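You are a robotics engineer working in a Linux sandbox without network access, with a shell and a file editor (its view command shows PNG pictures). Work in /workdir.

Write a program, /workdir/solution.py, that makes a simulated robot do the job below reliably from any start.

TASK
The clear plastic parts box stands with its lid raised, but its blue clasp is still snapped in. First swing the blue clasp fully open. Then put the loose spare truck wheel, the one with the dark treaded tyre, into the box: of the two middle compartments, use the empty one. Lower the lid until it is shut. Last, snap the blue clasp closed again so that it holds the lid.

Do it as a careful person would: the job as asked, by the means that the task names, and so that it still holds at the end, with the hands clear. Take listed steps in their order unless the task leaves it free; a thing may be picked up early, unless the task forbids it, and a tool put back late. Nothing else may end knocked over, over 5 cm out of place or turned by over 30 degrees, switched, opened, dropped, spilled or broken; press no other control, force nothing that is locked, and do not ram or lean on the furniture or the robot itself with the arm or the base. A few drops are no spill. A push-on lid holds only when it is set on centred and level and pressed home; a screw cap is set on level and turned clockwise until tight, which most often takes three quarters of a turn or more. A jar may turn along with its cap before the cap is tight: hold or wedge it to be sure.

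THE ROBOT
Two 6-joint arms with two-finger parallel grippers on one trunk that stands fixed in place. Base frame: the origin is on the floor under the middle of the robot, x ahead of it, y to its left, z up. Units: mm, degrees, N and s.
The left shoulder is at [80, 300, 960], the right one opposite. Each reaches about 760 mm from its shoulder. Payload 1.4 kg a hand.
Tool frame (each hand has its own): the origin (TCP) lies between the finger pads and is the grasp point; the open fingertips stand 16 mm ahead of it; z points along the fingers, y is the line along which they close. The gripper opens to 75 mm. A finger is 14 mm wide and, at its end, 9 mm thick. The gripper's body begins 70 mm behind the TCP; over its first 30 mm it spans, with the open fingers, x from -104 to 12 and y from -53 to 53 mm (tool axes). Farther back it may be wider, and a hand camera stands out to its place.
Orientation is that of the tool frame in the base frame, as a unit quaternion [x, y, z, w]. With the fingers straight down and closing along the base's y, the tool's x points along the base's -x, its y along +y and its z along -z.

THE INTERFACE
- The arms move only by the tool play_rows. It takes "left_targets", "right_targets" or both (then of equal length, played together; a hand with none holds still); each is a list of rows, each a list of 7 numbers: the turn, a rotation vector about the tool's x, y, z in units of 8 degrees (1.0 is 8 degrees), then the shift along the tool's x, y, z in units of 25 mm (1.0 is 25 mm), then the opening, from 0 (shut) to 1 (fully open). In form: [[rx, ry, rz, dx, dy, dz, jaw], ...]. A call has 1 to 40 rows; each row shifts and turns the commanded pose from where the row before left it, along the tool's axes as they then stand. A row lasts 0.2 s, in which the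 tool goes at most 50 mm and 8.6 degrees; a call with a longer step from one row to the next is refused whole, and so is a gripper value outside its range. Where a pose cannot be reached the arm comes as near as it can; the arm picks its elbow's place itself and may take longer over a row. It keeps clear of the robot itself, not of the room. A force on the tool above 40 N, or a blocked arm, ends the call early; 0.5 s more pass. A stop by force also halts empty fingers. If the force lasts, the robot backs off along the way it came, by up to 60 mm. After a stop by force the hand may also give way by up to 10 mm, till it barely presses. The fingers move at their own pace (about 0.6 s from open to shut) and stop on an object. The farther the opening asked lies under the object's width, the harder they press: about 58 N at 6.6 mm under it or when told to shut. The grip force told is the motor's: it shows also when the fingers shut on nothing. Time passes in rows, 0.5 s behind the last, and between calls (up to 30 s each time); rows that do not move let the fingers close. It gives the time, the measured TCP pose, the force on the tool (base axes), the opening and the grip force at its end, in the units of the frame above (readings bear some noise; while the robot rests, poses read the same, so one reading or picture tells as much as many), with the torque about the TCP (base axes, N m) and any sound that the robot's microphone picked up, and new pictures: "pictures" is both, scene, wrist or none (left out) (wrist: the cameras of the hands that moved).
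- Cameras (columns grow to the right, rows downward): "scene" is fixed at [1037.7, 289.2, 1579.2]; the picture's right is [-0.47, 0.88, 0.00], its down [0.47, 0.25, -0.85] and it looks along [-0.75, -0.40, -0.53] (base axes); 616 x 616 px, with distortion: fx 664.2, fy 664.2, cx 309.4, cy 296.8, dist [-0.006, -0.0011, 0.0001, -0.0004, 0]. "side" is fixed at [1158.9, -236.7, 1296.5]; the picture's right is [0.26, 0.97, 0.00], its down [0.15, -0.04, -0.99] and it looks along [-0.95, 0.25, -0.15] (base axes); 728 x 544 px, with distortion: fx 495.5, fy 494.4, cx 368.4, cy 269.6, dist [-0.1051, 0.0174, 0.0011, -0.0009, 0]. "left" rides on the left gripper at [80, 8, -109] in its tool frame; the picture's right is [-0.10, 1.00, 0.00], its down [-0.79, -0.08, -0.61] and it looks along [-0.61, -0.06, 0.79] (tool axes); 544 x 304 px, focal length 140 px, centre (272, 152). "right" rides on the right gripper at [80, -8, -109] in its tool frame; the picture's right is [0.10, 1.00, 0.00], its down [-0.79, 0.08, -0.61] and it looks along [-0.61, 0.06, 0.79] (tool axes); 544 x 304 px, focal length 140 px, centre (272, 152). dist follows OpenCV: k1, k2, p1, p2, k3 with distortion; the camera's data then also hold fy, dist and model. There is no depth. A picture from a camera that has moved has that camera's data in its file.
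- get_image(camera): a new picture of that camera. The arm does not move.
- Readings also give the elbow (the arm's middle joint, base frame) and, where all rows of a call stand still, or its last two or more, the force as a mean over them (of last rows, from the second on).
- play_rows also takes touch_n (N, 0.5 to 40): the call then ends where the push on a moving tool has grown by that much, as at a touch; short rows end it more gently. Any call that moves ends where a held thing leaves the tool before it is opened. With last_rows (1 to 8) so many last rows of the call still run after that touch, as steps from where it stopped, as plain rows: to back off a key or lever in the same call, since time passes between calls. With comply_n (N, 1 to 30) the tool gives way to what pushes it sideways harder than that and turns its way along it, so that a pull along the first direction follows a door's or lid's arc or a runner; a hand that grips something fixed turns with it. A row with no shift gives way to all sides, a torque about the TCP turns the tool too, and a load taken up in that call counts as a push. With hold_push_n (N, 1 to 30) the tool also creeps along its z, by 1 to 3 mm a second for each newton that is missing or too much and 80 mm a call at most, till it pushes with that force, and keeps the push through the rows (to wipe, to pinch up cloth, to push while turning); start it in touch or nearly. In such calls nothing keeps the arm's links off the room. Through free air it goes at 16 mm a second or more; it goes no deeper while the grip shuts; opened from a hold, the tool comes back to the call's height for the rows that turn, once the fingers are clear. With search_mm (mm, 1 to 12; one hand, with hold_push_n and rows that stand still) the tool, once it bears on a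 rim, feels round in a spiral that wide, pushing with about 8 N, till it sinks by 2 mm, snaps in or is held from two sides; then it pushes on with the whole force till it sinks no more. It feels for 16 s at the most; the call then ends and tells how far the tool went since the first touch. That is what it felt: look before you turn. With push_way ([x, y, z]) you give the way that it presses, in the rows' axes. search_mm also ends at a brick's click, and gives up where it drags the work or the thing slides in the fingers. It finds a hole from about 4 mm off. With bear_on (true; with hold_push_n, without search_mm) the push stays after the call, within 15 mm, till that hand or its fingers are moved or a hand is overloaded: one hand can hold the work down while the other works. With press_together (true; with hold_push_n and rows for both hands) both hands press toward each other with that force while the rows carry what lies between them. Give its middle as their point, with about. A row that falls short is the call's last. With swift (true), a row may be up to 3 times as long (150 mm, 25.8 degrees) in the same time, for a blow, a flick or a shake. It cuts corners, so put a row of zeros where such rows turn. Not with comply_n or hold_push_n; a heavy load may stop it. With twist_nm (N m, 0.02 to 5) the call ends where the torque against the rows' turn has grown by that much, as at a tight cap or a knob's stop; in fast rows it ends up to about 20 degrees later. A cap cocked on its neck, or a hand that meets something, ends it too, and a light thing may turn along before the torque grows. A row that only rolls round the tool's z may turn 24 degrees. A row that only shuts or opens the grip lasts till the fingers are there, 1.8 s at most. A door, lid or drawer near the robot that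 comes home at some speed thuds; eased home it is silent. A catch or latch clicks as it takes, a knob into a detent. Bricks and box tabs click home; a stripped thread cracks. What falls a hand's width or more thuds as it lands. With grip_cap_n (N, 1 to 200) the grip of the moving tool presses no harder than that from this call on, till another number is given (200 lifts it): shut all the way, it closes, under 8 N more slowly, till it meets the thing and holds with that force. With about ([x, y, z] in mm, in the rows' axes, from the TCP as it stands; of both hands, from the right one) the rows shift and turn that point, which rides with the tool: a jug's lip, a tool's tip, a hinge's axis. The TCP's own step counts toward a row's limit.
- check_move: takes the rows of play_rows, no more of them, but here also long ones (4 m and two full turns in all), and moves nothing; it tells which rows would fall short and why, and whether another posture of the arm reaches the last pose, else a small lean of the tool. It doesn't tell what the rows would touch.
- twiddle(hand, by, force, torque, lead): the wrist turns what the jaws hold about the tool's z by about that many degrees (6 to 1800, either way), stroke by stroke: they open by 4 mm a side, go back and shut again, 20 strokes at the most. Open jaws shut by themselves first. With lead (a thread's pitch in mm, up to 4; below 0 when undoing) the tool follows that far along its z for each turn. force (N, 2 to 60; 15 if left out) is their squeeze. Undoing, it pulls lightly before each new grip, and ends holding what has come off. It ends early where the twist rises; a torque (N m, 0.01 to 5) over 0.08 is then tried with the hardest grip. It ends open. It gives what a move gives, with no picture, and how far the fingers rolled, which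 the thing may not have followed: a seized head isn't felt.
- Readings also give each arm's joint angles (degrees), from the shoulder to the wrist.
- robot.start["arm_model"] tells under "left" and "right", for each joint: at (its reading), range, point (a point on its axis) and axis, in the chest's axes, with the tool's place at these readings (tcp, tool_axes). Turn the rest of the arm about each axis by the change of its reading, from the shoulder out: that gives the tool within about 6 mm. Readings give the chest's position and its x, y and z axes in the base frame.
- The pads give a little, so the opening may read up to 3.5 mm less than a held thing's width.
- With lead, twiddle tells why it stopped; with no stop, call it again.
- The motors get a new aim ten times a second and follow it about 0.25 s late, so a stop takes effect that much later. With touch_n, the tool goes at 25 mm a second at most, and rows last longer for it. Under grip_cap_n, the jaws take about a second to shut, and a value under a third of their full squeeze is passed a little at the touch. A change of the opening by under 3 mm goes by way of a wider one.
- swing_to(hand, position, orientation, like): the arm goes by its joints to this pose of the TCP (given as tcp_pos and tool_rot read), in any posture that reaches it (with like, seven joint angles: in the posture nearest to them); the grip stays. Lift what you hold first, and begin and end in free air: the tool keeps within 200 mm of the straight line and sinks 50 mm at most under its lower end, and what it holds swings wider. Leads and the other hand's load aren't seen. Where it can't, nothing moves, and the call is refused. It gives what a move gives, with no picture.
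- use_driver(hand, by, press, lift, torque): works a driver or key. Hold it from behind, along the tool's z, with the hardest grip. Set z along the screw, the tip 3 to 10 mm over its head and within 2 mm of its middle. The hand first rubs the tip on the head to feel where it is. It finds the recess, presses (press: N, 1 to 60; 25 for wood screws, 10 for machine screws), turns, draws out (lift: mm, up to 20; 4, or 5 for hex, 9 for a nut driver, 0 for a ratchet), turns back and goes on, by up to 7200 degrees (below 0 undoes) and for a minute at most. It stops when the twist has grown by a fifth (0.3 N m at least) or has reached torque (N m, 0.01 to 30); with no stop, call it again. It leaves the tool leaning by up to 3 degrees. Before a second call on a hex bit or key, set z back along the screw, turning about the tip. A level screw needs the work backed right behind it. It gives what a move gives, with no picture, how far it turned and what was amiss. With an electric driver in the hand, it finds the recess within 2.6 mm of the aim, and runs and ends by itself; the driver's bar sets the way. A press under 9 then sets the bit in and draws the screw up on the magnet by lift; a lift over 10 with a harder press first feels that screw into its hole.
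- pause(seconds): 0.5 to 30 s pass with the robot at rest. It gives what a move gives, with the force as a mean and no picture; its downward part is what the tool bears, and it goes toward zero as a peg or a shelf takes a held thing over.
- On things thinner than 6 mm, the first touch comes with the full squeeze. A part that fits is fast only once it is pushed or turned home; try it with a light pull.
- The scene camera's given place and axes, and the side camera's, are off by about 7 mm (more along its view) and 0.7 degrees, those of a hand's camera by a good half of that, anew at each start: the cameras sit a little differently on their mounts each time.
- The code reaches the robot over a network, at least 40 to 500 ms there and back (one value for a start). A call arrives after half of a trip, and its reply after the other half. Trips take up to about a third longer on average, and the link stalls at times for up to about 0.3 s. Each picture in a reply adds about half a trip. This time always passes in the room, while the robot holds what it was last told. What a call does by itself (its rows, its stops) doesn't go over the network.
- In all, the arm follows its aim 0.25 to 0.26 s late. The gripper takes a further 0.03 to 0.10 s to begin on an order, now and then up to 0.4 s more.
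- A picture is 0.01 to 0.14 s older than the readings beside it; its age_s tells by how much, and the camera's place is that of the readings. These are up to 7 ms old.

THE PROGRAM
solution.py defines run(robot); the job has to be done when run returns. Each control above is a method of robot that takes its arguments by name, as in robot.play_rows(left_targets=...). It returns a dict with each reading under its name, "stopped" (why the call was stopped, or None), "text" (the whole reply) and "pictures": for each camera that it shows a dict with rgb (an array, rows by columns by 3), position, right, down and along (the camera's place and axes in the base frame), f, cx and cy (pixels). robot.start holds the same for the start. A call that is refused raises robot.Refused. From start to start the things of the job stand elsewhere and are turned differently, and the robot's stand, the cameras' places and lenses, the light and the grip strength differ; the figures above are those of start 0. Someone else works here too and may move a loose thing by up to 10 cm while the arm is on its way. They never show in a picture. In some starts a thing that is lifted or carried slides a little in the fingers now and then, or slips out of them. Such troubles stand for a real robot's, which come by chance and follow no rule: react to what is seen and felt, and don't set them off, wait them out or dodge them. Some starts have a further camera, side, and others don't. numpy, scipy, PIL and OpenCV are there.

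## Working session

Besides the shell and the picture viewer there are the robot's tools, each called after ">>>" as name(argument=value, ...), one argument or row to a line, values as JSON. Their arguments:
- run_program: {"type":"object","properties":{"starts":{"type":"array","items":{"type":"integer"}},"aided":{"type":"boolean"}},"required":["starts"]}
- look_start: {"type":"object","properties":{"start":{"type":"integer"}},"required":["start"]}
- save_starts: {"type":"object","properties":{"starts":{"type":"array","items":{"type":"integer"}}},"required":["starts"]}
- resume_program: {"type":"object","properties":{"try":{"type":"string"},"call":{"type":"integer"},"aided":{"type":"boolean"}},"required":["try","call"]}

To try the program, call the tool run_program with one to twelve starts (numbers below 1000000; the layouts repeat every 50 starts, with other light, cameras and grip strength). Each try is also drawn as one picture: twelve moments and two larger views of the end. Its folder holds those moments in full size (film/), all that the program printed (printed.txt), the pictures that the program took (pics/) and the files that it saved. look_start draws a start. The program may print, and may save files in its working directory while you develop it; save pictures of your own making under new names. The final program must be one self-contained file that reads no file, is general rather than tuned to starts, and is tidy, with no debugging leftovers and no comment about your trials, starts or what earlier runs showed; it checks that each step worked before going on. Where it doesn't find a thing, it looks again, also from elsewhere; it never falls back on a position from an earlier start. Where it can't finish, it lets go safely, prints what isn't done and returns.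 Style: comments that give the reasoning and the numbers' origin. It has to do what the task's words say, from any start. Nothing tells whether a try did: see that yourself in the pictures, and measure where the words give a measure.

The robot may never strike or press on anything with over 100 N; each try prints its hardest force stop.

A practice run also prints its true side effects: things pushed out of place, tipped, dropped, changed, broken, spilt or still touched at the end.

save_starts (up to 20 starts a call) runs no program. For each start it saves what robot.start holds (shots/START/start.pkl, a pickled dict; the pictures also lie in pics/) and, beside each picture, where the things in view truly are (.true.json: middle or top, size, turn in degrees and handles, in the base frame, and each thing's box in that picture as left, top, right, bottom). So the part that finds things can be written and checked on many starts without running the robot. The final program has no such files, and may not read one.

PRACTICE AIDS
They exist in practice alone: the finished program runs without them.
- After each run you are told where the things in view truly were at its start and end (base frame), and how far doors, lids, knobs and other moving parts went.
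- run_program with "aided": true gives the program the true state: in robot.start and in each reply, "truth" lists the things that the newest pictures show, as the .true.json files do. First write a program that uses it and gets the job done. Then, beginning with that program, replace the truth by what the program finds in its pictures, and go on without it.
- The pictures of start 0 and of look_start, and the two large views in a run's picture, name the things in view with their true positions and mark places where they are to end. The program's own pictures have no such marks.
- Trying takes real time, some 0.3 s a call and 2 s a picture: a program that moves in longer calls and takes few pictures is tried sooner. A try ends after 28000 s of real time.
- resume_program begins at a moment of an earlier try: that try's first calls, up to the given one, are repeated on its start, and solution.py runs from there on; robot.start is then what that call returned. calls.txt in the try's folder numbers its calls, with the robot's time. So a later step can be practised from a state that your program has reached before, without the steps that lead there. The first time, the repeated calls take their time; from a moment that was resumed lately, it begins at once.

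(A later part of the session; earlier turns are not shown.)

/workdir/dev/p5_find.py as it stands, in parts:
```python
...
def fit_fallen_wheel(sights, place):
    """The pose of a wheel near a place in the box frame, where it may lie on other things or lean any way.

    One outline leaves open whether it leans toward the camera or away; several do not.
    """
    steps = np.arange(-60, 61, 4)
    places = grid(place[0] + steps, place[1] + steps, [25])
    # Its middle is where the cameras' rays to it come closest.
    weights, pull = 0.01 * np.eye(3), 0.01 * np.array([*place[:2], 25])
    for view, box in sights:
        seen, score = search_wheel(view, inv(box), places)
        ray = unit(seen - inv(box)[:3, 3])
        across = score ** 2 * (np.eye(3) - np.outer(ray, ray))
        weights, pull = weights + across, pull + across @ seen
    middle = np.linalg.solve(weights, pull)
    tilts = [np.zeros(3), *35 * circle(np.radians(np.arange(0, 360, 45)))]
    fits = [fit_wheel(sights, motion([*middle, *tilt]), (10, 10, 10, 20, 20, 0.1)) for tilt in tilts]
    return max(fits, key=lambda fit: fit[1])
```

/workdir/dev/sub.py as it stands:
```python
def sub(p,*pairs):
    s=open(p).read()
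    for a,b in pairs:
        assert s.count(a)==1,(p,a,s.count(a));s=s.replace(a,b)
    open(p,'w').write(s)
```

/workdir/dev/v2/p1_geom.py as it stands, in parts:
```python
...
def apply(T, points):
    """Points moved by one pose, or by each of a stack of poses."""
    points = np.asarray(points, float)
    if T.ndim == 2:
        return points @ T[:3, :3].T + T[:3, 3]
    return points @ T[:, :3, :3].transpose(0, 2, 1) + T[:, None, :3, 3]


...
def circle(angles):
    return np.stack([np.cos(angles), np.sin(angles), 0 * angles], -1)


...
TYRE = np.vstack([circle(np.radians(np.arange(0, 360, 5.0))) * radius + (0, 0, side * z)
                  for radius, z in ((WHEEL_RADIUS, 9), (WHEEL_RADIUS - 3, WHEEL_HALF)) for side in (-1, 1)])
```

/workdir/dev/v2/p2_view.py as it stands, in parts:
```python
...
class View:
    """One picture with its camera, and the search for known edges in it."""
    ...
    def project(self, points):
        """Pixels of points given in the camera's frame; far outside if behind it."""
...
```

```bash
cd /workdir; sed -n 1,330p dev/p7_job.py
```

```text
# ----------------------------------------------------------------- the job

# Where the right hand comes and goes, in the box frame: on the robot's side,
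# clear of the raised lid, with the box in view.
GATE = pose((0, 190, 170), hand_axes(-95, 40))
# Where the left hand waits, short of the bench; the right one waits opposite.
PARK = np.array([280, 430, 1030])
# Beyond this pitch the hand's camera would dip below the bench at the clasp.
STEEPEST = 56


class Job:
    """The four steps. Each first looks how things stand, so it can be taken up again after a mishap."""

    def __init__(self, robot):
        self.robot = robot
        self.belief = Belief()
        self.left, self.right = self.arms = [Arm(robot, side, self.belief) for side in SIDES]
        self.working = list(self.arms)
        self.sights = []
        self.lid = None
        self.compartment = None

    def attempt(self, name, step):
        """Do a step. After a mishap, take the hands away, find the box afresh and try again."""
        for _ in range(4):
            try:
                if not self.sights:
                    self.find_box()
                step()
                return True
            except Failed as mishap:
                print(f'Trying to {name}: {mishap}.')
                self.clear_hands()
                self.sights = []
        return False

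    # -- places

    def in_box(self, arm):
        return inv(self.belief.box) @ arm.pose

    def reaches(self, arm, tools, spare):
        """Whether the arm reaches poses given in the box frame, with some mm of stretch to spare."""
        goals = (arm.chain.outward(self.belief.box @ tool, spare) for tool in tools)
        return all(not arm.chain.too_far(goal) and arm.solve(goal)[1] > JOINT_MARGIN for goal in goals)

    def bearing(self, arm, point):
        """The heading, in the box frame, from an arm's shoulder to a point."""
        return heading(point - apply(inv(self.belief.box), arm.chain.base))

    def park(self, arm):
        """Up and out to the arm's own side, out of the other arm's and the cameras' way."""
        if arm not in self.working:
            return
        if self.belief.box is None:
            # Up and straight back first: the hand may stand right beside the raised lid.
            raised = pose((0, 0, 60)) @ arm.pose
            arm.follow([raised, pose((PARK[0] - raised[0, 3], 0, 0)) @ raised])
        else:
            u, v, z = self.in_box(arm)[:3, 3]
            if z < CARRY_Z:
                arm.nudge((0, 0, CARRY_Z + 10 - z))
            if arm is self.right and np.hypot(u, v) < 400 and v < 170:
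                arm.travel(self.belief.box @ GATE)
        arm.travel(pose(PARK * (1, arm.sign, 1), hand_axes(30 * arm.sign, 25)), OPEN_JAW)
        self.working.remove(arm)

    def call(self, arm):
        """Make this arm the one that works."""
        self.park(self.left if arm is self.right else self.right)
        if arm not in self.working:
            self.working.append(arm)

    def clear_hands(self):
        """Loosen whatever grip there is and park, as far as the arms can."""
        for arm in list(self.working):
            with suppress(Failed):
                arm.grip(min(arm.opening + 8, OPEN_JAW))
                self.park(arm)

    # -- looking

    def fixed_views(self):
        for arm in self.arms:
            self.park(arm)
        names = [name for name in ('scene', 'side') if name in self.robot.start['pictures']]
        return [View(self.robot.get_image(camera=name)['pictures'][name]) for name in names]

    def sight(self, arm, view):
        """A view paired with the box's pose in it."""
        return view, inv(arm.camera) @ self.belief.box

    def glance(self, arm):
        """A hand's picture, which also brings the belief up to date if enough of the box shows."""
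        view = arm.view()
        self.belief.observe(arm, view, (1.5, 12))
        return view

    def look(self, arm, tool=None):
        """Locate the box from a pose in its frame; again if the hand turns out to be well off that pose."""
        for _ in range(3):
            if tool is not None:
                arm.travel(self.belief.box @ tool)
            view, before = arm.view(), self.in_box(arm)[:3, 3]
            # The box is light: a touch shifts it by some mm, and someone may have moved it by 10 cm.
            if not self.belief.observe(arm, view, (1.5, 12, 45)):
                raise Failed(f'the {arm.side} hand does not see the box')
            if tool is None or np.linalg.norm(self.in_box(arm)[:3, 3] - before) < 15:
                break
        return view

    def find_box(self):
        """Find the box afresh with the fixed cameras or, failing them, with a hand's."""
        finds = [(view, *search_box(view)) for view in self.fixed_views()]
        for arm in self.arms:
            if max(share for *_, share in finds) < 0.5:
                self.call(arm)
                arm.travel(pose((330, 170 * arm.sign, 1120), hand_axes(-25 * arm.sign, 45)))
                view = arm.view()
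                finds.append((view, *search_box(view)))
        view, box, share = max(finds, key=lambda find: find[2])
        if share < 0.5:
            raise Failed('the box is not to be seen')
        self.belief.restart(view.pose @ box)
        self.sights = [(view, box) for view, box, share in finds if share >= 0.5]

    # -- the clasp

    def clasp_lean(self):
        """The least pitch at which the left arm reaches the clasp. Under 20 the fingers' slope meets the rim."""
        for spare, pitch in grid(SPARES, range(20, 42, 3)):
            if self.reaches(self.left, (holding((153, 50, 31), 180, pitch, TIP), self.over_clasp(pitch)), spare):
                return pitch
        raise Failed('the clasp is out of reach')

    @staticmethod
    def over_clasp(pitch):
        """A pose from which the camera, 130 mm or more over the bench, shows both the clasp and all the rims."""
        return pose((185, 50, 84 + 0.85 * pitch), hand_axes(180, pitch))

    def look_at_clasp(self, pitch, expected):
        """The clasp's angle, and the sight in which it was found."""
        sight = self.sight(self.left, self.look(self.left, self.over_clasp(pitch)))
        angle, match = clasp_angle(*sight, expected)
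        if match < 0.45:
            raise Failed('the clasp is not to be made out')
        return angle, sight

    def lean_over_clasp(self, pitch):
        """Learn the arm's error with the hand leaning as it will in the next move."""
        self.left.travel(self.belief.box @ self.over_clasp(pitch))
        self.glance(self.left)

    def swing_clasp(self, angle, by, pitch, height):
        """Pinch the clasp's sides, `height` mm up its plate, and turn the hand about its pivot.

        A pinch passes on a torque alone, so the loose box stays put. Beyond the
        clasp's stop the hand turns about its fingertips, and the pads slip.
        Gives the angle to which the clasp was led.
        """
        arm, box = self.left, self.belief.box
        pinch = box @ holding(apply(clasp_pose(angle), (7, 0, height)), 180, pitch, TIP)
        arm.follow([pinch @ pose((0, 0, -25))], 15, jaw=CLASP_WIDTH + 20)
        arm.follow([pinch @ pose((0, 0, -4))], 6)
        arm.settle(pinch)
        # The snap needs the firmer hold.
        arm.grip(0, 15 if angle < 15 else 8, 6)
        held = abs(arm.opening - CLASP_WIDTH) < 5
        if held:
            # The aim keeps its lead over the soft joints; only the true fingertips go round the pivot.
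            goals, free = [arm.aim @ arm.error], min(by, CLASP_OPEN - angle)
            lead = pose(goals[0][:3, 3] - arm.pose[:3, 3])
            for centre, degrees in ((PIVOT, free), (apply(clasp_pose(CLASP_OPEN), (7, 0, height)), by - free)):
                axis, start = lead @ box @ pose(centre), goals[-1]
                goals += [axis @ pose(rotation=turn('y', a)) @ inv(axis) @ start
                          for a in np.linspace(0, degrees, int(np.ceil(abs(degrees) / 3.5)) + 1)[1:]]
            arm.follow(goals[1:])
        arm.grip(CLASP_WIDTH + 20)
        arm.nudge(-25 * arm.pose[:3, 2])
        arm.follow([pose((0, 0, 30)) @ arm.pose], 15, jaw=OPEN_JAW)
        self.belief.doubt(3)
        return angle + by * held

    def open_clasp(self):
        self.call(self.left)
        lean, led_to = self.clasp_lean(), 0
        for _ in range(8):
            angle, sight = self.look_at_clasp(lean, min(led_to, CLASP_OPEN))
            # Near the stop the picture reads up to 8 degrees low, so a stroke beyond the stop makes sure.
            if led_to >= CLASP_OPEN + 6 and angle >= CLASP_OPEN - 10:
                self.sights.append(sight)
                return
            led_to = self.swing_clasp(angle, min(STEEPEST - lean, CLASP_OPEN + 10 - angle), lean, 10)
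        raise Failed('the clasp does not open')

    def push_clasp(self, angle):
        """Push the plate home with the shut fingertips; the lid's lip leaves no room for a pinch there.

        At a pitch of 48 the fingers' slope stands upright. The tips follow the
        plate's arc, so that they do not rub, and stop at the click. True if it came.
        """
        arm, pitch = self.left, 48

        def against(angle, gap):
            point = apply(clasp_pose(angle), (8.8, 0, 14)) + (gap, 0, 0)
            return self.belief.box @ holding(point, 180, pitch, TIP_CORNER)

        self.lean_over_clasp(pitch)
        arm.follow([pose((0, 0, 25)) @ against(angle, 22)], 15, jaw=0)
        arm.follow([against(angle, 14)], 8)
        arm.settle(against(angle, 14), 2)
        arm.heard = ''
        # The last steps aim up to 5 mm too deep, for what error the pose may still have.
        for step in [(angle, 6), *((a, a / 15) for a in np.arange(angle - 6, 3, -7)), (0, 0), (0, -2.5), (0, -5)]:
            arm.settle(against(*step), 1, 3, 2)
            if 'click' in arm.heard:
                break
        arm.nudge(self.belief.box[:3, :3] @ (25, 0, 15))
        arm.follow([pose((0, 0, 20)) @ arm.pose], 15, jaw=OPEN_JAW)
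        self.belief.doubt(3)
        return 'click' in arm.heard

    def snap_clasp(self):
        self.call(self.left)
        lean, expected, pushes, clicked = self.clasp_lean(), CLASP_OPEN, 0, False
        for _ in range(7):
            angle, sight = self.look_at_clasp(lean, expected)
            if self.lid_in([sight]):
                raise Failed('the lid is not shut')
            # The snap pulls the clasp in from 8 degrees, so it rests either at 0 or well outside.
            if angle <= 6 and clicked or angle <= 4 and pushes > 1:
                return
            if angle > 46:
                # Only from about 40 degrees on do the fingertips get under the plate.
                by = min(angle - 38, STEEPEST - lean)
                self.lean_over_clasp(lean + by)
                expected = self.swing_clasp(angle, -by, lean + by, 17)
            else:
                clicked, pushes = self.push_clasp(angle), pushes + 1
                expected = 0 if clicked else angle
        raise Failed('the clasp does not snap in')

    # -- the wheel

    def way_in(self, arm, point, pitch, spare):
        """The heading nearest to the arm's own plane at which it can hold the wheel at a point, or None."""
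        for yaw in self.bearing(arm, point) + np.array([0, 15, -15, 30, -30, 45, -45, 60, -60, 75, -75]):
            tools = holding(point, yaw, pitch), holding((*point[:2], CARRY_Z + 6), yaw, pitch)
            if clearance(tools, OPEN_JAW, self.lid).min() > 3 and self.reaches(arm, tools, spare):
                return yaw
        return None

    def ways_down(self, spare, steepest):
        """Arm, pitch, heading and point for setting the wheel into its compartment, the best way first."""
        ways = []
        for arm in self.arms:
            for swerve, pitch in grid(np.arange(-45, 46, 15), np.arange(10, steepest + 1, 5)):
                yaw = self.bearing(arm, self.compartment) + swerve
                tools = [holding((*self.compartment[:2], z), yaw, pitch) for z in (20, CARRY_Z + 6)]
                if self.reaches(arm, tools, spare):
                    cost, point = release_point(self.compartment, yaw, pitch, GRASP, self.lid)
                    # A steep hand close to the arm's own plane is the surest.
                    ways.append((cost + 0.15 * pitch + 0.03 * abs(swerve), arm, pitch, yaw, point))
        return [way for cost, *way in sorted(ways, key=lambda way: way[0]) if cost < 50]

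    def first_carry(self, wheel, ways, spare):
        """The first of the ways that can also begin at the wheel, with the heading there; or None."""
        starts = {}
        for arm, pitch, yaw, point in ways:
            if (arm, pitch) not in starts:
                starts[arm, pitch] = self.way_in(arm, wheel, pitch, spare)
            start = starts[arm, pitch]
            if start is not None and yaw is not None:
                ends = holding((*wheel[:2], CARRY_Z), start, pitch), holding((*point[:2], CARRY_Z), yaw, pitch)
                if clearance(between(*ends, 20, 10), OPEN_JAW, self.lid).min() > 10:
                    return arm, pitch, start, yaw, point
        return None

    def plan_carry(self, wheel):
        """Arm, pitch, heading at the wheel, and heading and point where it is set down.

        The pitch is the same at both ends, so the wheel stays level. If no arm
        reaches both the wheel and the compartment, one arm first puts it in
        front of the box for the other. None if there is no way.
        """
        # At a pitch of 50 the camera only just clears the bench, so that comes late.
        for spare, steepest in zip(np.repeat(SPARES, (1, 2, 1)), (45, 45, 50, 50)):
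            ways = self.ways_down(spare, steepest)
            plan = self.first_carry(wheel, ways, spare)
            for relay in RELAYS:
                if plan is None and self.first_carry(relay, ways, spare):
                    halfway = ((arm, pitch, self.way_in(arm, relay, pitch, spare), relay)
                               for pitch in range(10, steepest + 1, 5) for arm in self.arms)
                    plan = self.first_carry(wheel, halfway, spare)
            if plan is not None:
                return plan
        return None

    def find_wheel(self):
        """The wheel's middle, in the box frame, from the fixed cameras or, failing them, from the left hand's."""
        bench = grid(np.arange(330, 850, 6), np.arange(-450, 600, 6), [self.belief.box[2, 3] + WHEEL_HALF])
        places = apply(inv(self.belief.box), bench)
        finds = [search_wheel(view, inv(self.belief.box) @ view.pose, places) for view in self.fixed_views()]
        for point in ((250, -60, 190), (100, 0, 190)):
            if max(score for _, score in finds) < 0.55:
                self.call(self.left)
                view = self.look(self.left, pose(point, hand_axes(200, 45)))
                finds.append(search_wheel(view, inv(self.belief.box) @ self.left.camera, places))
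        place, score = max(finds, key=lambda find: find[1])
        if score < 0.5:
            raise Failed('the wheel is not to be seen')
        return place

    def wheel_near(self, arm, view, guess):
        """The wheel's middle as a hand sees it, within the 10 cm and a bit by which it may have been moved."""
        camera, steps = inv(self.belief.box) @ arm.camera, np.arange(-125, 126, 5)
        places = grid(steps + guess[0], steps + guess[1], [WHEEL_HALF])
        places[:, 2] += FLOOR_Z * (abs(places[:, :2]) < (RIM_U, RIM_V)).all(1)
        place, score = search_wheel(view, camera, places)
        wheel, share = fit_wheel([self.sight(arm, view)], pose(place), (10, 10, 10, 2, 2, 0.1))
        if score < 0.35 or share < 0.35:
            raise Failed('the wheel is not where it was')
        return wheel[:3, 3]

    def is_stowed(self, wheel):
        """Whether the wheel lies within its compartment and below the rims, give or take 4 mm."""
        inside = (abs(wheel - self.compartment)[:2] < COMPARTMENT_SIZE / 2 - WHEEL_RADIUS + 4).all()
        return inside and wheel[2] + WHEEL_HALF < RIM_Z + 2
```

```bash
cd /workdir; sed -n 330,560p dev/p7_job.py; cat dev/hook2.py dev/hook4.py
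```

```text
    @staticmethod
    def has_wheel(arm):
        """The pads give by about 2 mm."""
        return abs(arm.opening + 2 - 2 * WHEEL_RADIUS) < 7

    def hover(self, arm, wheel, yaw, pitch):
        """Close in on the wheel in two looks. Gives its middle, and whether the open jaws stand right above it."""
        arm.travel(self.belief.box @ holding((*wheel[:2], CARRY_Z + 6), yaw, pitch), OPEN_JAW)
        seen = self.wheel_near(arm, self.glance(arm), wheel)
        if np.linalg.norm(seen - wheel) > 15:
            return seen, False
        # The fingertips are then 20 mm over the wheel and 10 over the rims.
        arm.follow([self.belief.box @ holding(seen + (0, 0, 38), yaw, pitch)], 15)
        wheel = self.wheel_near(arm, self.glance(arm), seen)
        return wheel, np.linalg.norm(wheel - seen) < 15

    def take_wheel(self, arm, grasp):
        self.lower(arm, grasp)
        # 35 N hold a toy wheel many times over, without squashing its tyre.
        arm.grip(0, 35, 6)
        if not self.has_wheel(arm):
            raise Failed('the fingers missed the wheel')

    def carry(self, arm, wheel, start, pitch, yaw, point):
        """Pick the wheel up and set it down at the point; after a mishap, back where it was."""
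        grasp = self.belief.box @ holding(wheel, start, pitch)
        arm.settle(pose((0, 0, 2 * WHEEL_HALF + 2)) @ grasp, 1.5, 3)
        self.take_wheel(arm, grasp)
        raised = pose((0, 0, CARRY_Z - wheel[2])) @ grasp
        try:
            arm.follow([raised], 10)
            self.set_down(arm, yaw, pitch, point)
        except Failed:
            if self.has_wheel(arm):
                arm.nudge((0, 0, raised[2, 3] - arm.pose[2, 3]))
                arm.follow([raised], 15)
                self.lower(arm, pose((0, 0, 3)) @ grasp)
            raise
        arm.grip(RELEASE_JAW)
        arm.nudge((0, 0, 30), 6)
        arm.follow([self.belief.box @ holding((*point[:2], CARRY_Z + 6), yaw, pitch)], 12, jaw=OPEN_JAW)
        self.belief.doubt(3)

    @staticmethod
    def lower(arm, goal):
        """Straight down to a goal. The last 5 mm go by the readings, as the soft joints may sink that much."""
        arm.nudge((0, 0, goal[2, 3] + 5 - arm.pose[2, 3]), 5)
        arm.settle(goal, 1.5, 3)

    def set_down(self, arm, yaw, pitch, point):
        """Bring the held wheel to a point, allowing for how it has come to sit in the fingers."""
        arm.follow([self.belief.box @ holding((*point[:2], CARRY_Z), yaw, pitch)], 18)
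        into_box = abs(point[0]) < RIM_U
        view = self.look(arm) if into_box else self.glance(arm)
        level = inv(holding((0, 0, 0), 0, pitch))
        wheel, share = fit_wheel([(view, inv(arm.mount))], level, (6, 1.5, 6, 4, 8, 0.1))
        spot = wheel[:3, 3] if share > 0.5 else GRASP
        if into_box:
            point = release_point(self.compartment, yaw, pitch, spot, self.lid)[1]
        above = self.belief.box @ holding((*point[:2], CARRY_Z - 10), yaw, pitch, spot)
        arm.follow([pose((0, 0, 6)) @ above], 12)
        arm.settle(above, 1.5, 4)
        if not self.has_wheel(arm):
            raise Failed('the wheel slipped out')
        self.lower(arm, self.belief.box @ holding(point, yaw, pitch, spot))

    def bring(self, arm):
        """Call an arm to the box, where it learns its own error and the bench's height."""
        if arm not in self.working:
            self.call(arm)
            self.look(arm, GATE if arm is self.right else self.over_clasp(35))

    def first_in_reach(self, options):
        """Of (cost, arm, pose) in the box frame, the cheapest that the arm can come down to: arm and pose."""
        for spare in SPARES:
            for _, arm, tool in sorted(options, key=lambda option: option[0]):
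                if self.reaches(arm, (tool, at_height(tool, FALLEN_Z)), spare):
                    return arm, tool
        raise Failed('the wheel is out of reach')

    def inspect(self, place):
        """The pose of a wheel that has fallen in, on or against the box, by all cameras together."""
        self.find_box()
        arm, tool = self.first_in_reach([(pitch, arm, holding((*place[:2], FALLEN_Z), self.bearing(arm, place), pitch))
                                         for arm in self.arms for pitch in range(15, 51, 5)])
        self.bring(arm)
        wheel, share = fit_fallen_wheel([*self.sights, self.sight(arm, self.look(arm, tool))], place)
        if share < 0.4:
            raise Failed('the wheel is not to be made out')
        return wheel

    def retrieve(self, wheel):
        """Lift a fallen wheel out and lay it on the bench, as level as the hand can turn it."""
        arm, grasp = self.first_in_reach([(cost, arm, tool) for arm in self.arms for cost, tool
                                          in fallen_grasps(wheel, self.bearing(arm, wheel[:3, 3]), self.lid)])
        laid = self.first_in_reach([(cost, arm, tool) for relay in RELAYS for cost, tool
                                    in layings(inv(grasp) @ wheel, relay, self.bearing(arm, relay), self.lid)])[1]
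        self.bring(arm)
        self.look(arm, at_height(grasp, FALLEN_Z))
        above = pose((0, 0, 25)) @ self.belief.box @ grasp
        arm.follow([above], 10, jaw=FALLEN_JAW)
        arm.settle(above, 1.2, 4)
        self.take_wheel(arm, self.belief.box @ grasp)
        arm.follow([self.belief.box @ at_height(tool, FALLEN_Z) for tool in (grasp, laid)], 12)
        self.glance(arm)
        self.lower(arm, self.belief.box @ laid)
        arm.grip(OPEN_JAW)
        arm.follow([self.belief.box @ at_height(laid, FALLEN_Z)], 12)
        self.belief.doubt(3)
        return apply(laid, GRASP)

    def stow_wheel(self):
        self.lid = self.lid_in(self.sights)
        if self.lid < 60:
            raise Failed('the lid is not up')
        if self.compartment is None:
            self.compartment = min(COMPARTMENTS, key=lambda c: sum(clutter(*sight, c) for sight in self.sights))
        wheel = self.find_wheel()
        for _ in range(10):
            # A wheel whose middle is nearer to the box than its radius cannot lie flat on the bench.
            fallen = (abs(wheel[:2]) < np.add((RIM_U, RIM_V), WHEEL_RADIUS - 3)).all()
            plan = None if fallen else self.plan_carry(wheel)
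            if plan is None:
                lying = self.inspect(wheel)
                if self.is_stowed(lying[:3, 3]):
                    return
                wheel = self.retrieve(lying)
                continue
            arm, pitch, start, yaw, point = plan
            if arm not in self.working:
                # What the arm learns at the box may change the plan.
                self.bring(arm)
                continue
            wheel, ready = self.hover(arm, wheel, start, pitch)
            if ready:
                self.carry(arm, wheel, start, pitch, yaw, point)
                wheel = self.wheel_near(arm, self.glance(arm), point)
                if self.is_stowed(wheel):
                    return
        raise Failed('the wheel does not get into its compartment')

    # -- the lid

    @staticmethod
    def lid_in(sights):
        """The lid's angle in these sights; 0 if no edge of it shows apart from the rims."""
        angle, evidence = lid_angle(sights)
        # An edge of the lid makes 150 px or more; lines seen through the clear box make up to 60.
        return angle if evidence > 90 else 0.0

    def fork_lid(self):
        """Take the raised lid's side edge loosely between the right hand's fingers. Gives the lid's angle."""
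        arm = self.right
        # The lid lies in the middle between the open fingers when they are 12 mm over.
        arm.travel(self.belief.box @ fork(self.lid) @ pose((0, 12, -80)), OPEN_JAW)
        angle, evidence = lid_angle([self.sight(arm, arm.view())], self.lid - 10, self.lid + 10)
        if evidence < 15:
            raise Failed('the lid is not where it was')
        astride = self.belief.box @ fork(angle) @ pose((0, 12, 0))
        try:
            arm.follow([astride @ pose((0, 0, -50)), astride], 10)
            arm.settle(astride, 2, 3)
            arm.grip(FORK_JAW)
        except Failed:
            self.leave_raised_lid()
            raise
        return angle

    def leave_raised_lid(self):
        self.right.grip(OPEN_JAW)
        self.right.nudge(-80 * self.right.pose[:3, 2])

    def lead_lid(self, start, end):
        """Move the fork along the lid's arc, in steps of 2.5 degrees."""
        angles = np.linspace(start, end, int(abs(end - start) / 2.5) + 2)
        self.right.follow([self.belief.box @ fork(angle) for angle in angles], 12)

    def ease_lid_down(self, top):
        """Let the lid ride down on the lower finger; a firm grip would drag the light box after the arm's errors."""
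        arm = self.right
        try:
            for start, end in ((top - 3, 40), (40, 14)):
                self.lead_lid(start, end)
                self.belief.doubt(3)
                self.glance(arm)
            arm.follow([self.belief.box @ wedge(13, 16)], 4)
            arm.settle(self.belief.box @ wedge(13, 14), 1.5, 3, 3)
        except Failed:
            # Below 70 degrees the lid would fall, so it goes back up before the hand lets go.
            here = self.in_box(arm)[:3, 3]
            self.lead_lid(min(np.arange(6, top), key=lambda a: np.linalg.norm(fork(a)[:3, 3] - here)), top - 3)
            self.leave_raised_lid()
            raise
        self.glance(arm)
        # The lid is flush with the wall, so the finger has to leave before it is shut: the lid slides
        # down the tip and drops the last 7 mm. A touch of the rim would drag the box along, and the
        # slanting tip, 9 mm thick, reaches 7 mm lower; this way keeps it 4 mm clear.
        arm.heard = ''
        try:
            for depth, height in ((10, 12), (7, 11), (4, 9.5), (1, 7.5), (-2, 7), (-6, 7), (-10, 7)):
                if not arm.heard:
                    arm.settle(self.belief.box @ wedge(depth, height), 1.2, 2, 2)
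        finally:
            arm.nudge(self.belief.box[:3, :3] @ (0, 8, 8), 3)
            arm.nudge(self.belief.box[:3, :3] @ (0, 22, 10))
            self.belief.doubt(3)

    def lower_lid(self):
        arm = self.right
        self.call(arm)
        self.lid = self.lid_in([*self.sights, self.sight(arm, self.look(arm, GATE))])
        if self.lid >= 60:
            self.ease_lid_down(self.fork_lid())
        self.lid = self.lid_in([self.sight(arm, self.look(arm, pose((70, 125, 110), hand_axes(-90, 35))))])
        if self.lid:
            raise Failed(f'the lid stands at {self.lid:.0f} degrees')


def run(robot):
    job = Job(robot)
    steps = [('open the clasp', job.open_clasp), ('put the wheel into its compartment', job.stow_wheel),
             ('shut the lid', job.lower_lid), ('snap the clasp closed', job.snap_clasp)]
    while steps and job.attempt(*steps[0]):
        steps.pop(0)
    job.clear_hands()
    print('Not done: ' + '; '.join(name for name, _ in steps) + '.' if steps else 'Done.')


# ---- dev hook
import pickle, traceback
np.set_printoptions(precision=1, suppress=True, linewidth=200)
LOG=[];_F=open('dbg.txt','w');TR={};REC=[None]
def say(*a): print(*a,file=_F,flush=True)
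class Rec:
    def __init__(s,robot):
        s._r=robot;s.start=robot.start;s.Refused=robot.Refused;LOG.append(dict(robot.start,call='start',n=0));s.n=0;REC[0]=s;s.note(robot.start)
    def note(s,r):
        for x in r.get('truth',[]): TR[x['name']]=x
    def __getattr__(s,name):
        f=getattr(s._r,name)
        def g(**k):
            r=f(**k);s.n+=1;LOG.append(dict(r,call=name,args=k,n=s.n));s.note(r)
            ex={a:b for a,b in r.items() if not any(a.endswith(e) for e in('tcp_pos','tool_rot','contact_force','ft_torque','gripper_width','gripper_force','joint angles','elbow','mean force','z of')) and a not in('text','pictures','truth','time_s','chest position','chest axes','taken') and b}
            if ex: say('   !call',s.n,ex)
            return r
        return g
def state():
    if not TR: return ''
    g=lambda n,k:TR.get(n,{}).get(k);b=TR['clear parts box'];B=pose([*b['centre'][:2],860],turn('z',b['yaw']-90))
    w=g('spare truck wheel','centre')
    return '| c %s l %s box %s %s w %s'%(g('parts box clasp','now'),g('parts box lid','now'),b['centre'][:2],b['yaw'],w and apply(inv(B),w))
def short(x):
    if isinstance(x,Arm): return x.side[0].upper()
    if isinstance(x,(View,dict)): return '.'
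    if isinstance(x,np.ndarray): return '.' if x.ndim>1 else str(x)
    if isinstance(x,(tuple,list)): return '('+' '.join(short(y) for y in x)+')'
    if isinstance(x,(float,np.floating)): return '%.3g'%x
    return str(x)
def trace(owner,name,extra=None):
    f=owner[name] if isinstance(owner,dict) else getattr(owner,name)
    def g(*a,**k):
        try: r=f(*a,**k)
        except Exception as e: say(REC[0].n,name,'RAISED',repr(e)[:150]);raise
        say(REC[0].n,name,short([x for x in a if not isinstance(x,Job)]),'->',short(r),extra(*a) if extra else '')
        return r
    if isinstance(owner,dict): owner[name]=g
    else: setattr(owner,name,g)
FITS=[];_fit=View.fit
def fit2(v,*a):
    r=_fit(v,*a);FITS.append(r);return r
View.fit=fit2
_obs=Belief.observe
def obs2(b,arm,view,slides):
    FITS.clear();p0=(inv(b.box)@arm.pose)[:3,3];ok=_obs(b,arm,view,slides);p=(inv(b.box)@arm.pose)[:3,3]
    LOG[-1]['belief']=(b.box.copy(),arm.camera)
    say(REC[0].n,'obs',arm.side[0],int(ok),'/'.join('%d:%.2f'%f[2:] for f in FITS),'n%.1f'%np.linalg.norm(FITS[0][0]),'d',p-p0,'at',p.round(),state());return ok
Belief.observe=obs2
_fw=fit_wheel
def fit_wheel(*a):
    r=_fw(*a);len(a[0])>1 or say(REC[0].n,'fit_wheel d',step_of(inv(a[1])@r[0])[:5],'%.2f'%r[1]);return r
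for n in ('inspect','retrieve','plan_carry','find_wheel','wheel_near','swing_clasp','push_clasp','carry','open_clasp','stow_wheel','lower_lid','snap_clasp','find_box'): trace(Job,n)
trace(Arm,'grip',lambda a,*r:'w %.1f'%a.opening)
for n in ('lid_angle','clasp_angle','search_box','search_wheel'): trace(globals(),n)
_ff=fit_fallen_wheel
def fit_fallen_wheel(sights,place):
    r=_ff(sights,place);t=TR.get('spare truck wheel',{})
    LOG[-1]['fallen']=([(v.rgb.astype(np.uint8),v.f,v.centre,v.dist,b) for v,b in sights],place,dict(TR))
    say(REC[0].n,'FALLEN',r[0][:3,3],'axis',(r[0][:3,2]*100).round(),'tilt %.0f share %.2f'%(np.degrees(np.arccos(r[0][2,2])),r[1]),'true tilt',t.get('tilt'),state());return r
_fir=Job.first_in_reach
def fir(j,o):
    a,T=_fir(j,o);say('   pick',a.side,len(o),'z',(T[:3,2]*100).round(),'y',(T[:3,1]*100).round(),'at',apply(T,GRASP),'gap %.1f'%clearance([T],FALLEN_JAW,j.lid)[0]);return a,T
Job.first_in_reach=fir
_run=run
def run(robot):
    try: _run(Rec(robot))
    except Exception: say(traceback.format_exc());print('CRASH',traceback.format_exc()[-300:])
    finally: pickle.dump(LOG,open('log.pkl','wb'))

# ---- repeated staged drops (dev only); wheel step alone
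import os
_S=int(os.getcwd().split('start')[-1]);_R=np.random.default_rng(_S);DROPS=[3]
_sd=Job.set_down
def sd(j,arm,yaw,pitch,point):
    if abs(point[0])<RIM_U and DROPS[0]:
        DROPS[0]-=1
        way=between(j.in_box(arm),holding((*point[:2],CARRY_Z),yaw,pitch),3,2)
        way=[T for T in way if (abs(apply(T,GRASP)[:2])<(RIM_U+5,RIM_V+5)).all()]
        T=way[_R.integers(len(way))];arm.follow([j.belief.box@T],18);say('INJECT at',apply(T,GRASP))
        arm.grip(66);arm.grip(0,35,6);raise Failed('staged drop')
    return _sd(j,arm,yaw,pitch,point)
Job.set_down=sd
def _run(robot):
    job=Job(robot)
    for k in range(2):
        if job.attempt('stow',job.stow_wheel): print('STOWED');break
    job.clear_hands()
```

```bash
cd /workdir; ls runs | grep ^019; grep -h FALLEN runs/019*/dbg.txt | cut -c1-200; cat dev/lib.py; cat tmp/res.py; cat dev/sub.py
```

```text
019_start208
019_start216
019_start223
019_start242
019_start243
019_start247
37 FALLEN [ 7.9 34.3 17.5] axis [ -3.   1. 100.] tilt 2 share 0.77 true tilt 0 | c 0.0 l 85.0 box [576.0, -50.0] -148.0 w [ 8.2 33.8 18. ]
41 FALLEN [ 2.5 34.5 17.6] axis [  2.   1. 100.] tilt 1 share 0.81 true tilt 0 | c 0.0 l 85.0 box [530.0, -195.0] -148.0 w [ 2.3 33.9 18. ]
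36 FALLEN [ 94.3 -48.   26.1] axis [ -7.   1. 100.] tilt 4 share 0.72 true tilt 180 | c 0.0 l 84.9 box [480.0, -128.0] -148.0 w [ 94.7 -48.5  26. ]
82 FALLEN [-2.  39.8 17.4] axis [ -1.  -1. 100.] tilt 1 share 0.70 true tilt 180 | c 0.0 l 84.7 box [480.0, -127.0] -148.0 w [-2.5 39.3 18. ]
38 FALLEN [36.  -0.4 48.9] axis [ -0.   1. 100.] tilt 1 share 0.76 true tilt 0 | c 0.0 l 85.0 box [580.0, 55.0] -148.0 w [36.4 -0.3 49. ]
85 FALLEN [102.7 -39.7  34.2] axis [71. 11. 70.] tilt 45 share 0.59 true tilt 90 | c 0.0 l 84.9 box [580.0, 55.0] -148.0 w [102.2 -40.3  34. ]
134 FALLEN [100.  -39.8  22.3] axis [10.  4. 99.] tilt 6 share 0.65 true tilt 168 | c 0.0 l 84.6 box [582.0, 54.0] -148.0 w [100.  -40.1  23. ]
36 FALLEN [-2.1 45.1 34.4] axis [17. 99.  2.] tilt 89 share 0.80 true tilt 90 | c 0.0 l 85.0 box [530.0, -93.0] -148.0 w [-2.4 45.2 35. ]
49 FALLEN [-1.9 46.1 34.3] axis [47. 50. 73.] tilt 43 share 0.64 true tilt 90 | c 0.0 l 85.0 box [530.0, -93.0] -148.0 w [-2.4 45.2 35. ]
171 FALLEN [199.3 -61.4  32.3] axis [-54. -34.  77.] tilt 40 share 0.44 true tilt 90 | c 0.0 l 85.0 box [530.0, -93.0] -148.0 w [199.6 -59.9  31. ]
35 FALLEN [107.1 -44.8  26. ] axis [16. 17. 97.] tilt 14 share 0.77 true tilt 14 | c 0.0 l 85.0 box [562.0, 0.0] -148.0 w [106.7 -44.3  26. ]
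81 FALLEN [32.9 24.4 48.9] axis [ -2.   0. 100.] tilt 1 share 0.88 true tilt 0 | c 0.0 l 84.9 box [558.0, 4.0] -147.0 w [32.4 24.2 49. ]
122 FALLEN [106.5 -18.6  38.4] axis [  8. -95.  29.] tilt 73 share 0.59 true tilt 90 | c 0.0 l 84.9 box [558.0, 4.0] -147.0 w [108.1 -15.3  34. ]
134 FALLEN [106.5 -17.   39.3] axis [  4. -91.  42.] tilt 65 share 0.56 true tilt 90 | c 0.0 l 84.9 box [558.0, 4.0] -147.0 w [108.1 -15.3  34. ]
146 FALLEN [107.3 -15.1  36.4] axis [-26. -36.  90.] tilt 26 share 0.57 true tilt 90 | c 0.0 l 84.9 box [558.0, 4.0] -147.0 w [108.1 -15.3  34. ]
169 FALLEN [108.4 -15.5  34.1] axis [-53.  69.  50.] tilt 60 share 0.51 true tilt 90 | c 0.0 l 84.1 box [590.0, 36.0] -122.0 w [108.5 -17.1  34. ]
198 FALLEN [107.1 -24.5  33.4] axis [ -3. -65.  76.] tilt 40 share 0.89 true tilt 39 | c 0.0 l 83.0 box [593.0, 44.0] -126.0 w [106.2 -25.4  34. ]
for f in ['p1_geom','p2_view','p3_fing','p5_find','p4_arm','p6_plan','p7_job','dbg']: exec(open(f'/workdir/dev/{f}.py').read())
import time
exec(open('/workdir/dev/lib.py').read())
st=pickle.load(open('shots/47/start.pkl','rb'))
class R: start=st
for lay,w in ((47,motion([96,-42,26,0,0,0])),(49,motion([-1,24,34,-40,0,0])),(49,motion([20,44,34,0,-40,0])),(46,motion([105,-55,17,0,0,0])),(40,motion([0,-50,24,0,0,0])),(49,motion([0,-44,25,0,0,0])),(42,motion([0,-44,25,0,0,0])),(42,motion([47,0,49,0,0,0]))):
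    j=Job(R);j.belief.restart(true_box(lay));j.lid=85;t=time.time()
    try:
        o=[(c,a,T) for a in j.arms for c,T in fallen_grasps(w,j.bearing(a,w[:3,3]),85)]
        a,T=j.first_in_reach(o);print(lay,len(o),a.side,T[:3,2].round(2),T[:3,1].round(2),apply(T,GRASP).round(),clearance([T],69,85),time.time()-t)
        o=[(c,a,X) for r in RELAYS for c,X in layings(inv(T)@w,r,j.bearing(a,r),85)]
        X=j.first_in_reach(o)[1];print('   laid',len(o),X[:3,2].round(2),(X@inv(T)@w)[:3,2:].T.round(2).tolist(),time.time()-t)
    except Failed as e: print(lay,e,len(o),time.time()-t)
def sub(p,*pairs):
    s=open(p).read()
    for a,b in pairs:
        assert s.count(a)==1,(p,a,s.count(a));s=s.replace(a,b)
    open(p,'w').write(s)
```

```bash
cd /workdir; cat > tmp/mkfallen.py <<'E'
import pickle,glob,sys
out=[]
for d in sorted(sum([glob.glob(f'runs/{r}_start*') for r in sys.argv[1:]],[])):
    for e in pickle.load(open(d+'/log.pkl','rb')):
        if 'fallen' in e: out.append((d[5:]+':%d'%e['n'],)+e['fallen'])
pickle.dump(out,open('tmp/fallen.pkl','wb'));print(len(out));print(out[5][3]['spare truck wheel'])
E
python3 tmp/mkfallen.py 019
cat > tmp/ff.py <<'E'
exec(open('/workdir/dev/lib.py').read())
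D=pickle.load(open('tmp/fallen.pkl','rb'))
def mk(s):
    rgb,f,c,dist,b=s
    return View(dict(rgb=rgb,right=(1,0,0),down=(0,1,0),along=(0,0,1),position=(0,0,0),f=f[0],fy=f[1],cx=c[0],cy=c[1],dist=dist)),b
E
cat > tmp/ff1.py <<'E'
exec(open('tmp/ff.py').read())
from multiprocessing import Pool
def one(i):
    name,S,place,TR=D[i];sights=[mk(s) for s in S];t=time.time()
    w,sh=fit_fallen_wheel(sights,place);tt=TR['spare truck wheel']
    tiles=[]
    for v,b in sights:
        c=v.project(apply(b,w[:3,3]));r=int(50*v.f[0]/np.linalg.norm(apply(b,w[:3,3]))*1.3);z=200/(2*r)
        im=cv2.warpAffine(v.rgb,np.c_[np.eye(2)*z,-(c-r)*z],(200,200),flags=cv2.INTER_CUBIC).clip(0,255).astype(np.uint8)
        h=cv2.convexHull(np.int32((v.project(apply(b@w,TYRE))-(c-r))*z));cv2.polylines(im,[h],True,(255,0,0),1);tiles.append(im)
    while len(tiles)<4: tiles.append(np.zeros((200,200,3),np.uint8))
    return '%s n%d %s axis %s tilt %.0f share %.2f true %s yaw %s %.1fs'%(name,len(S),w[:3,3].round(1),(w[:3,2]*100).round(),np.degrees(np.arccos(abs(w[2,2]))),sh,tt.get('tilt'),tt.get('yaw'),time.time()-t),np.hstack(tiles[:4])
if __name__=='__main__':
    with Pool(4) as p: R=p.map(one,range(len(D)))
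    for r in R: print(r[0])
    ims=[r[1] for r,d in zip(R,D) if 20<d[3]['spare truck wheel'].get('tilt',0)<160]
    if len(ims)%2: ims.append(ims[0]*0)
    cv2.imwrite('tmp/ff.png',np.vstack([np.hstack(ims[i:i+2]) for i in range(0,len(ims),2)])[...,::-1])
E
python3 - <<'E'
exec(open('/workdir/dev/sub.py').read())
sub('/workdir/dev/p5_find.py',("""    tilts = [np.zeros(3), *35 * circle(np.radians(np.arange(0, 360, 45)))]
""","""    # It may lie flat, lean on a wall, or stand on its tread.
    ways = circle(np.radians(np.arange(0, 360, 30)))
    tilts = [np.zeros(3), *35 * ways[::2], *90 * ways[:6]]
"""))
E
OMP_NUM_THREADS=1 python3 tmp/ff1.py
```

```text
17
{'name': 'spare truck wheel', 'centre': [560.0, 163.0, 894.0], 'size': [61.0, 61.0, 27.0], 'yaw': -144.0, 'tilt': 90, 'foot_top_z': [860.0, 929.0]}multiprocessing.pool.RemoteTraceback: 
"""
Traceback (most recent call last):
  File "/workdir/tmp/ff1.py", line 4, in one
    name,S,place,TR=D[i];sights=[mk(s) for s in S];t=time.time()
                                                     ^^^^
NameError: name 'time' is not defined. Did you forget to import 'time'?
"""

The above exception was the direct cause of the following exception:

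Traceback (most recent call last):
  File "/workdir/tmp/ff1.py", line 14, in <module>
    with Pool(4) as p: R=p.map(one,range(len(D)))
                         ~~~~~^^^^^^^^^^^^^^^^^^^
NameError: name 'time' is not defined
```

```bash
cd /workdir; printf '\nimport time\n' >> dev/lib.py; tail -4 dev/lib.py; OMP_NUM_THREADS=1 python3 tmp/ff1.py 2>&1 | tail -20
```

```text
for f in ['p1_geom','p2_view','p3_fing','p5_find','p4_arm','p6_plan','p7_job','dbg']: exec(open(f'/workdir/dev/{f}.py').read())

import time
019_start208:37 n3 [ 7.9 34.3 17.5] axis [ -3.   1. 100.] tilt 2 share 0.77 true 0 yaw -79.0 8.7s
019_start216:41 n3 [ 2.6 34.4 17.5] axis [  3.   0. 100.] tilt 2 share 0.79 true 0 yaw 126.0 7.9s
019_start223:36 n3 [ 94.4 -48.   26.1] axis [ -7.   1. 100.] tilt 4 share 0.72 true 180 yaw 30.0 7.6s
019_start223:82 n3 [-2.  39.8 17.4] axis [ -1.  -1. 100.] tilt 1 share 0.70 true 180 yaw -6.0 8.2s
019_start242:38 n3 [36.  -0.4 48.9] axis [ -0.   1. 100.] tilt 1 share 0.76 true 0 yaw 87.0 7.7s
019_start242:85 n3 [102.  -40.1  34.1] axis [100.   7.   0.] tilt 90 share 0.87 true 90 yaw -144.0 8.3s
019_start242:134 n3 [100.  -39.8  22.3] axis [10.  4. 99.] tilt 6 share 0.65 true 168 yaw -100.0 8.0s
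019_start243:36 n3 [-2.1 45.3 34.3] axis [-16. -99.   0.] tilt 90 share 0.85 true 90 yaw 113.0 8.7s
019_start243:49 n3 [-2.2 45.3 34.4] axis [-17. -99.  -0.] tilt 90 share 0.85 true 90 yaw 113.0 6.4s
019_start243:171 n3 [199.6 -60.6  30.8] axis [90. 43.  1.] tilt 90 share 0.82 true 90 yaw -122.0 8.0s
019_start247:35 n3 [107.1 -44.9  25.8] axis [15. 16. 98.] tilt 13 share 0.75 true 14 yaw 13.0 6.6s
019_start247:81 n3 [32.9 24.4 48.9] axis [ -2.   0. 100.] tilt 1 share 0.88 true 0 yaw 91.0 6.2s
019_start247:122 n3 [108.1 -16.3  34.1] axis [ -1. 100.   1.] tilt 90 share 0.76 true 90 yaw 123.0 7.6s
019_start247:134 n3 [108.1 -16.2  34. ] axis [   2. -100.   -0.] tilt 90 share 0.75 true 90 yaw 123.0 7.5s
019_start247:146 n3 [108.1 -16.2  34.1] axis [   2. -100.   -0.] tilt 90 share 0.78 true 90 yaw 123.0 7.6s
019_start247:169 n3 [108.5 -16.4  33.6] axis [ -2. 100.   1.] tilt 89 share 0.74 true 90 yaw 148.0 6.9s
019_start247:198 n3 [107.1 -24.3  33.1] axis [ -3. -66.  75.] tilt 42 share 0.88 true 39 yaw 131.0 5.2s
```

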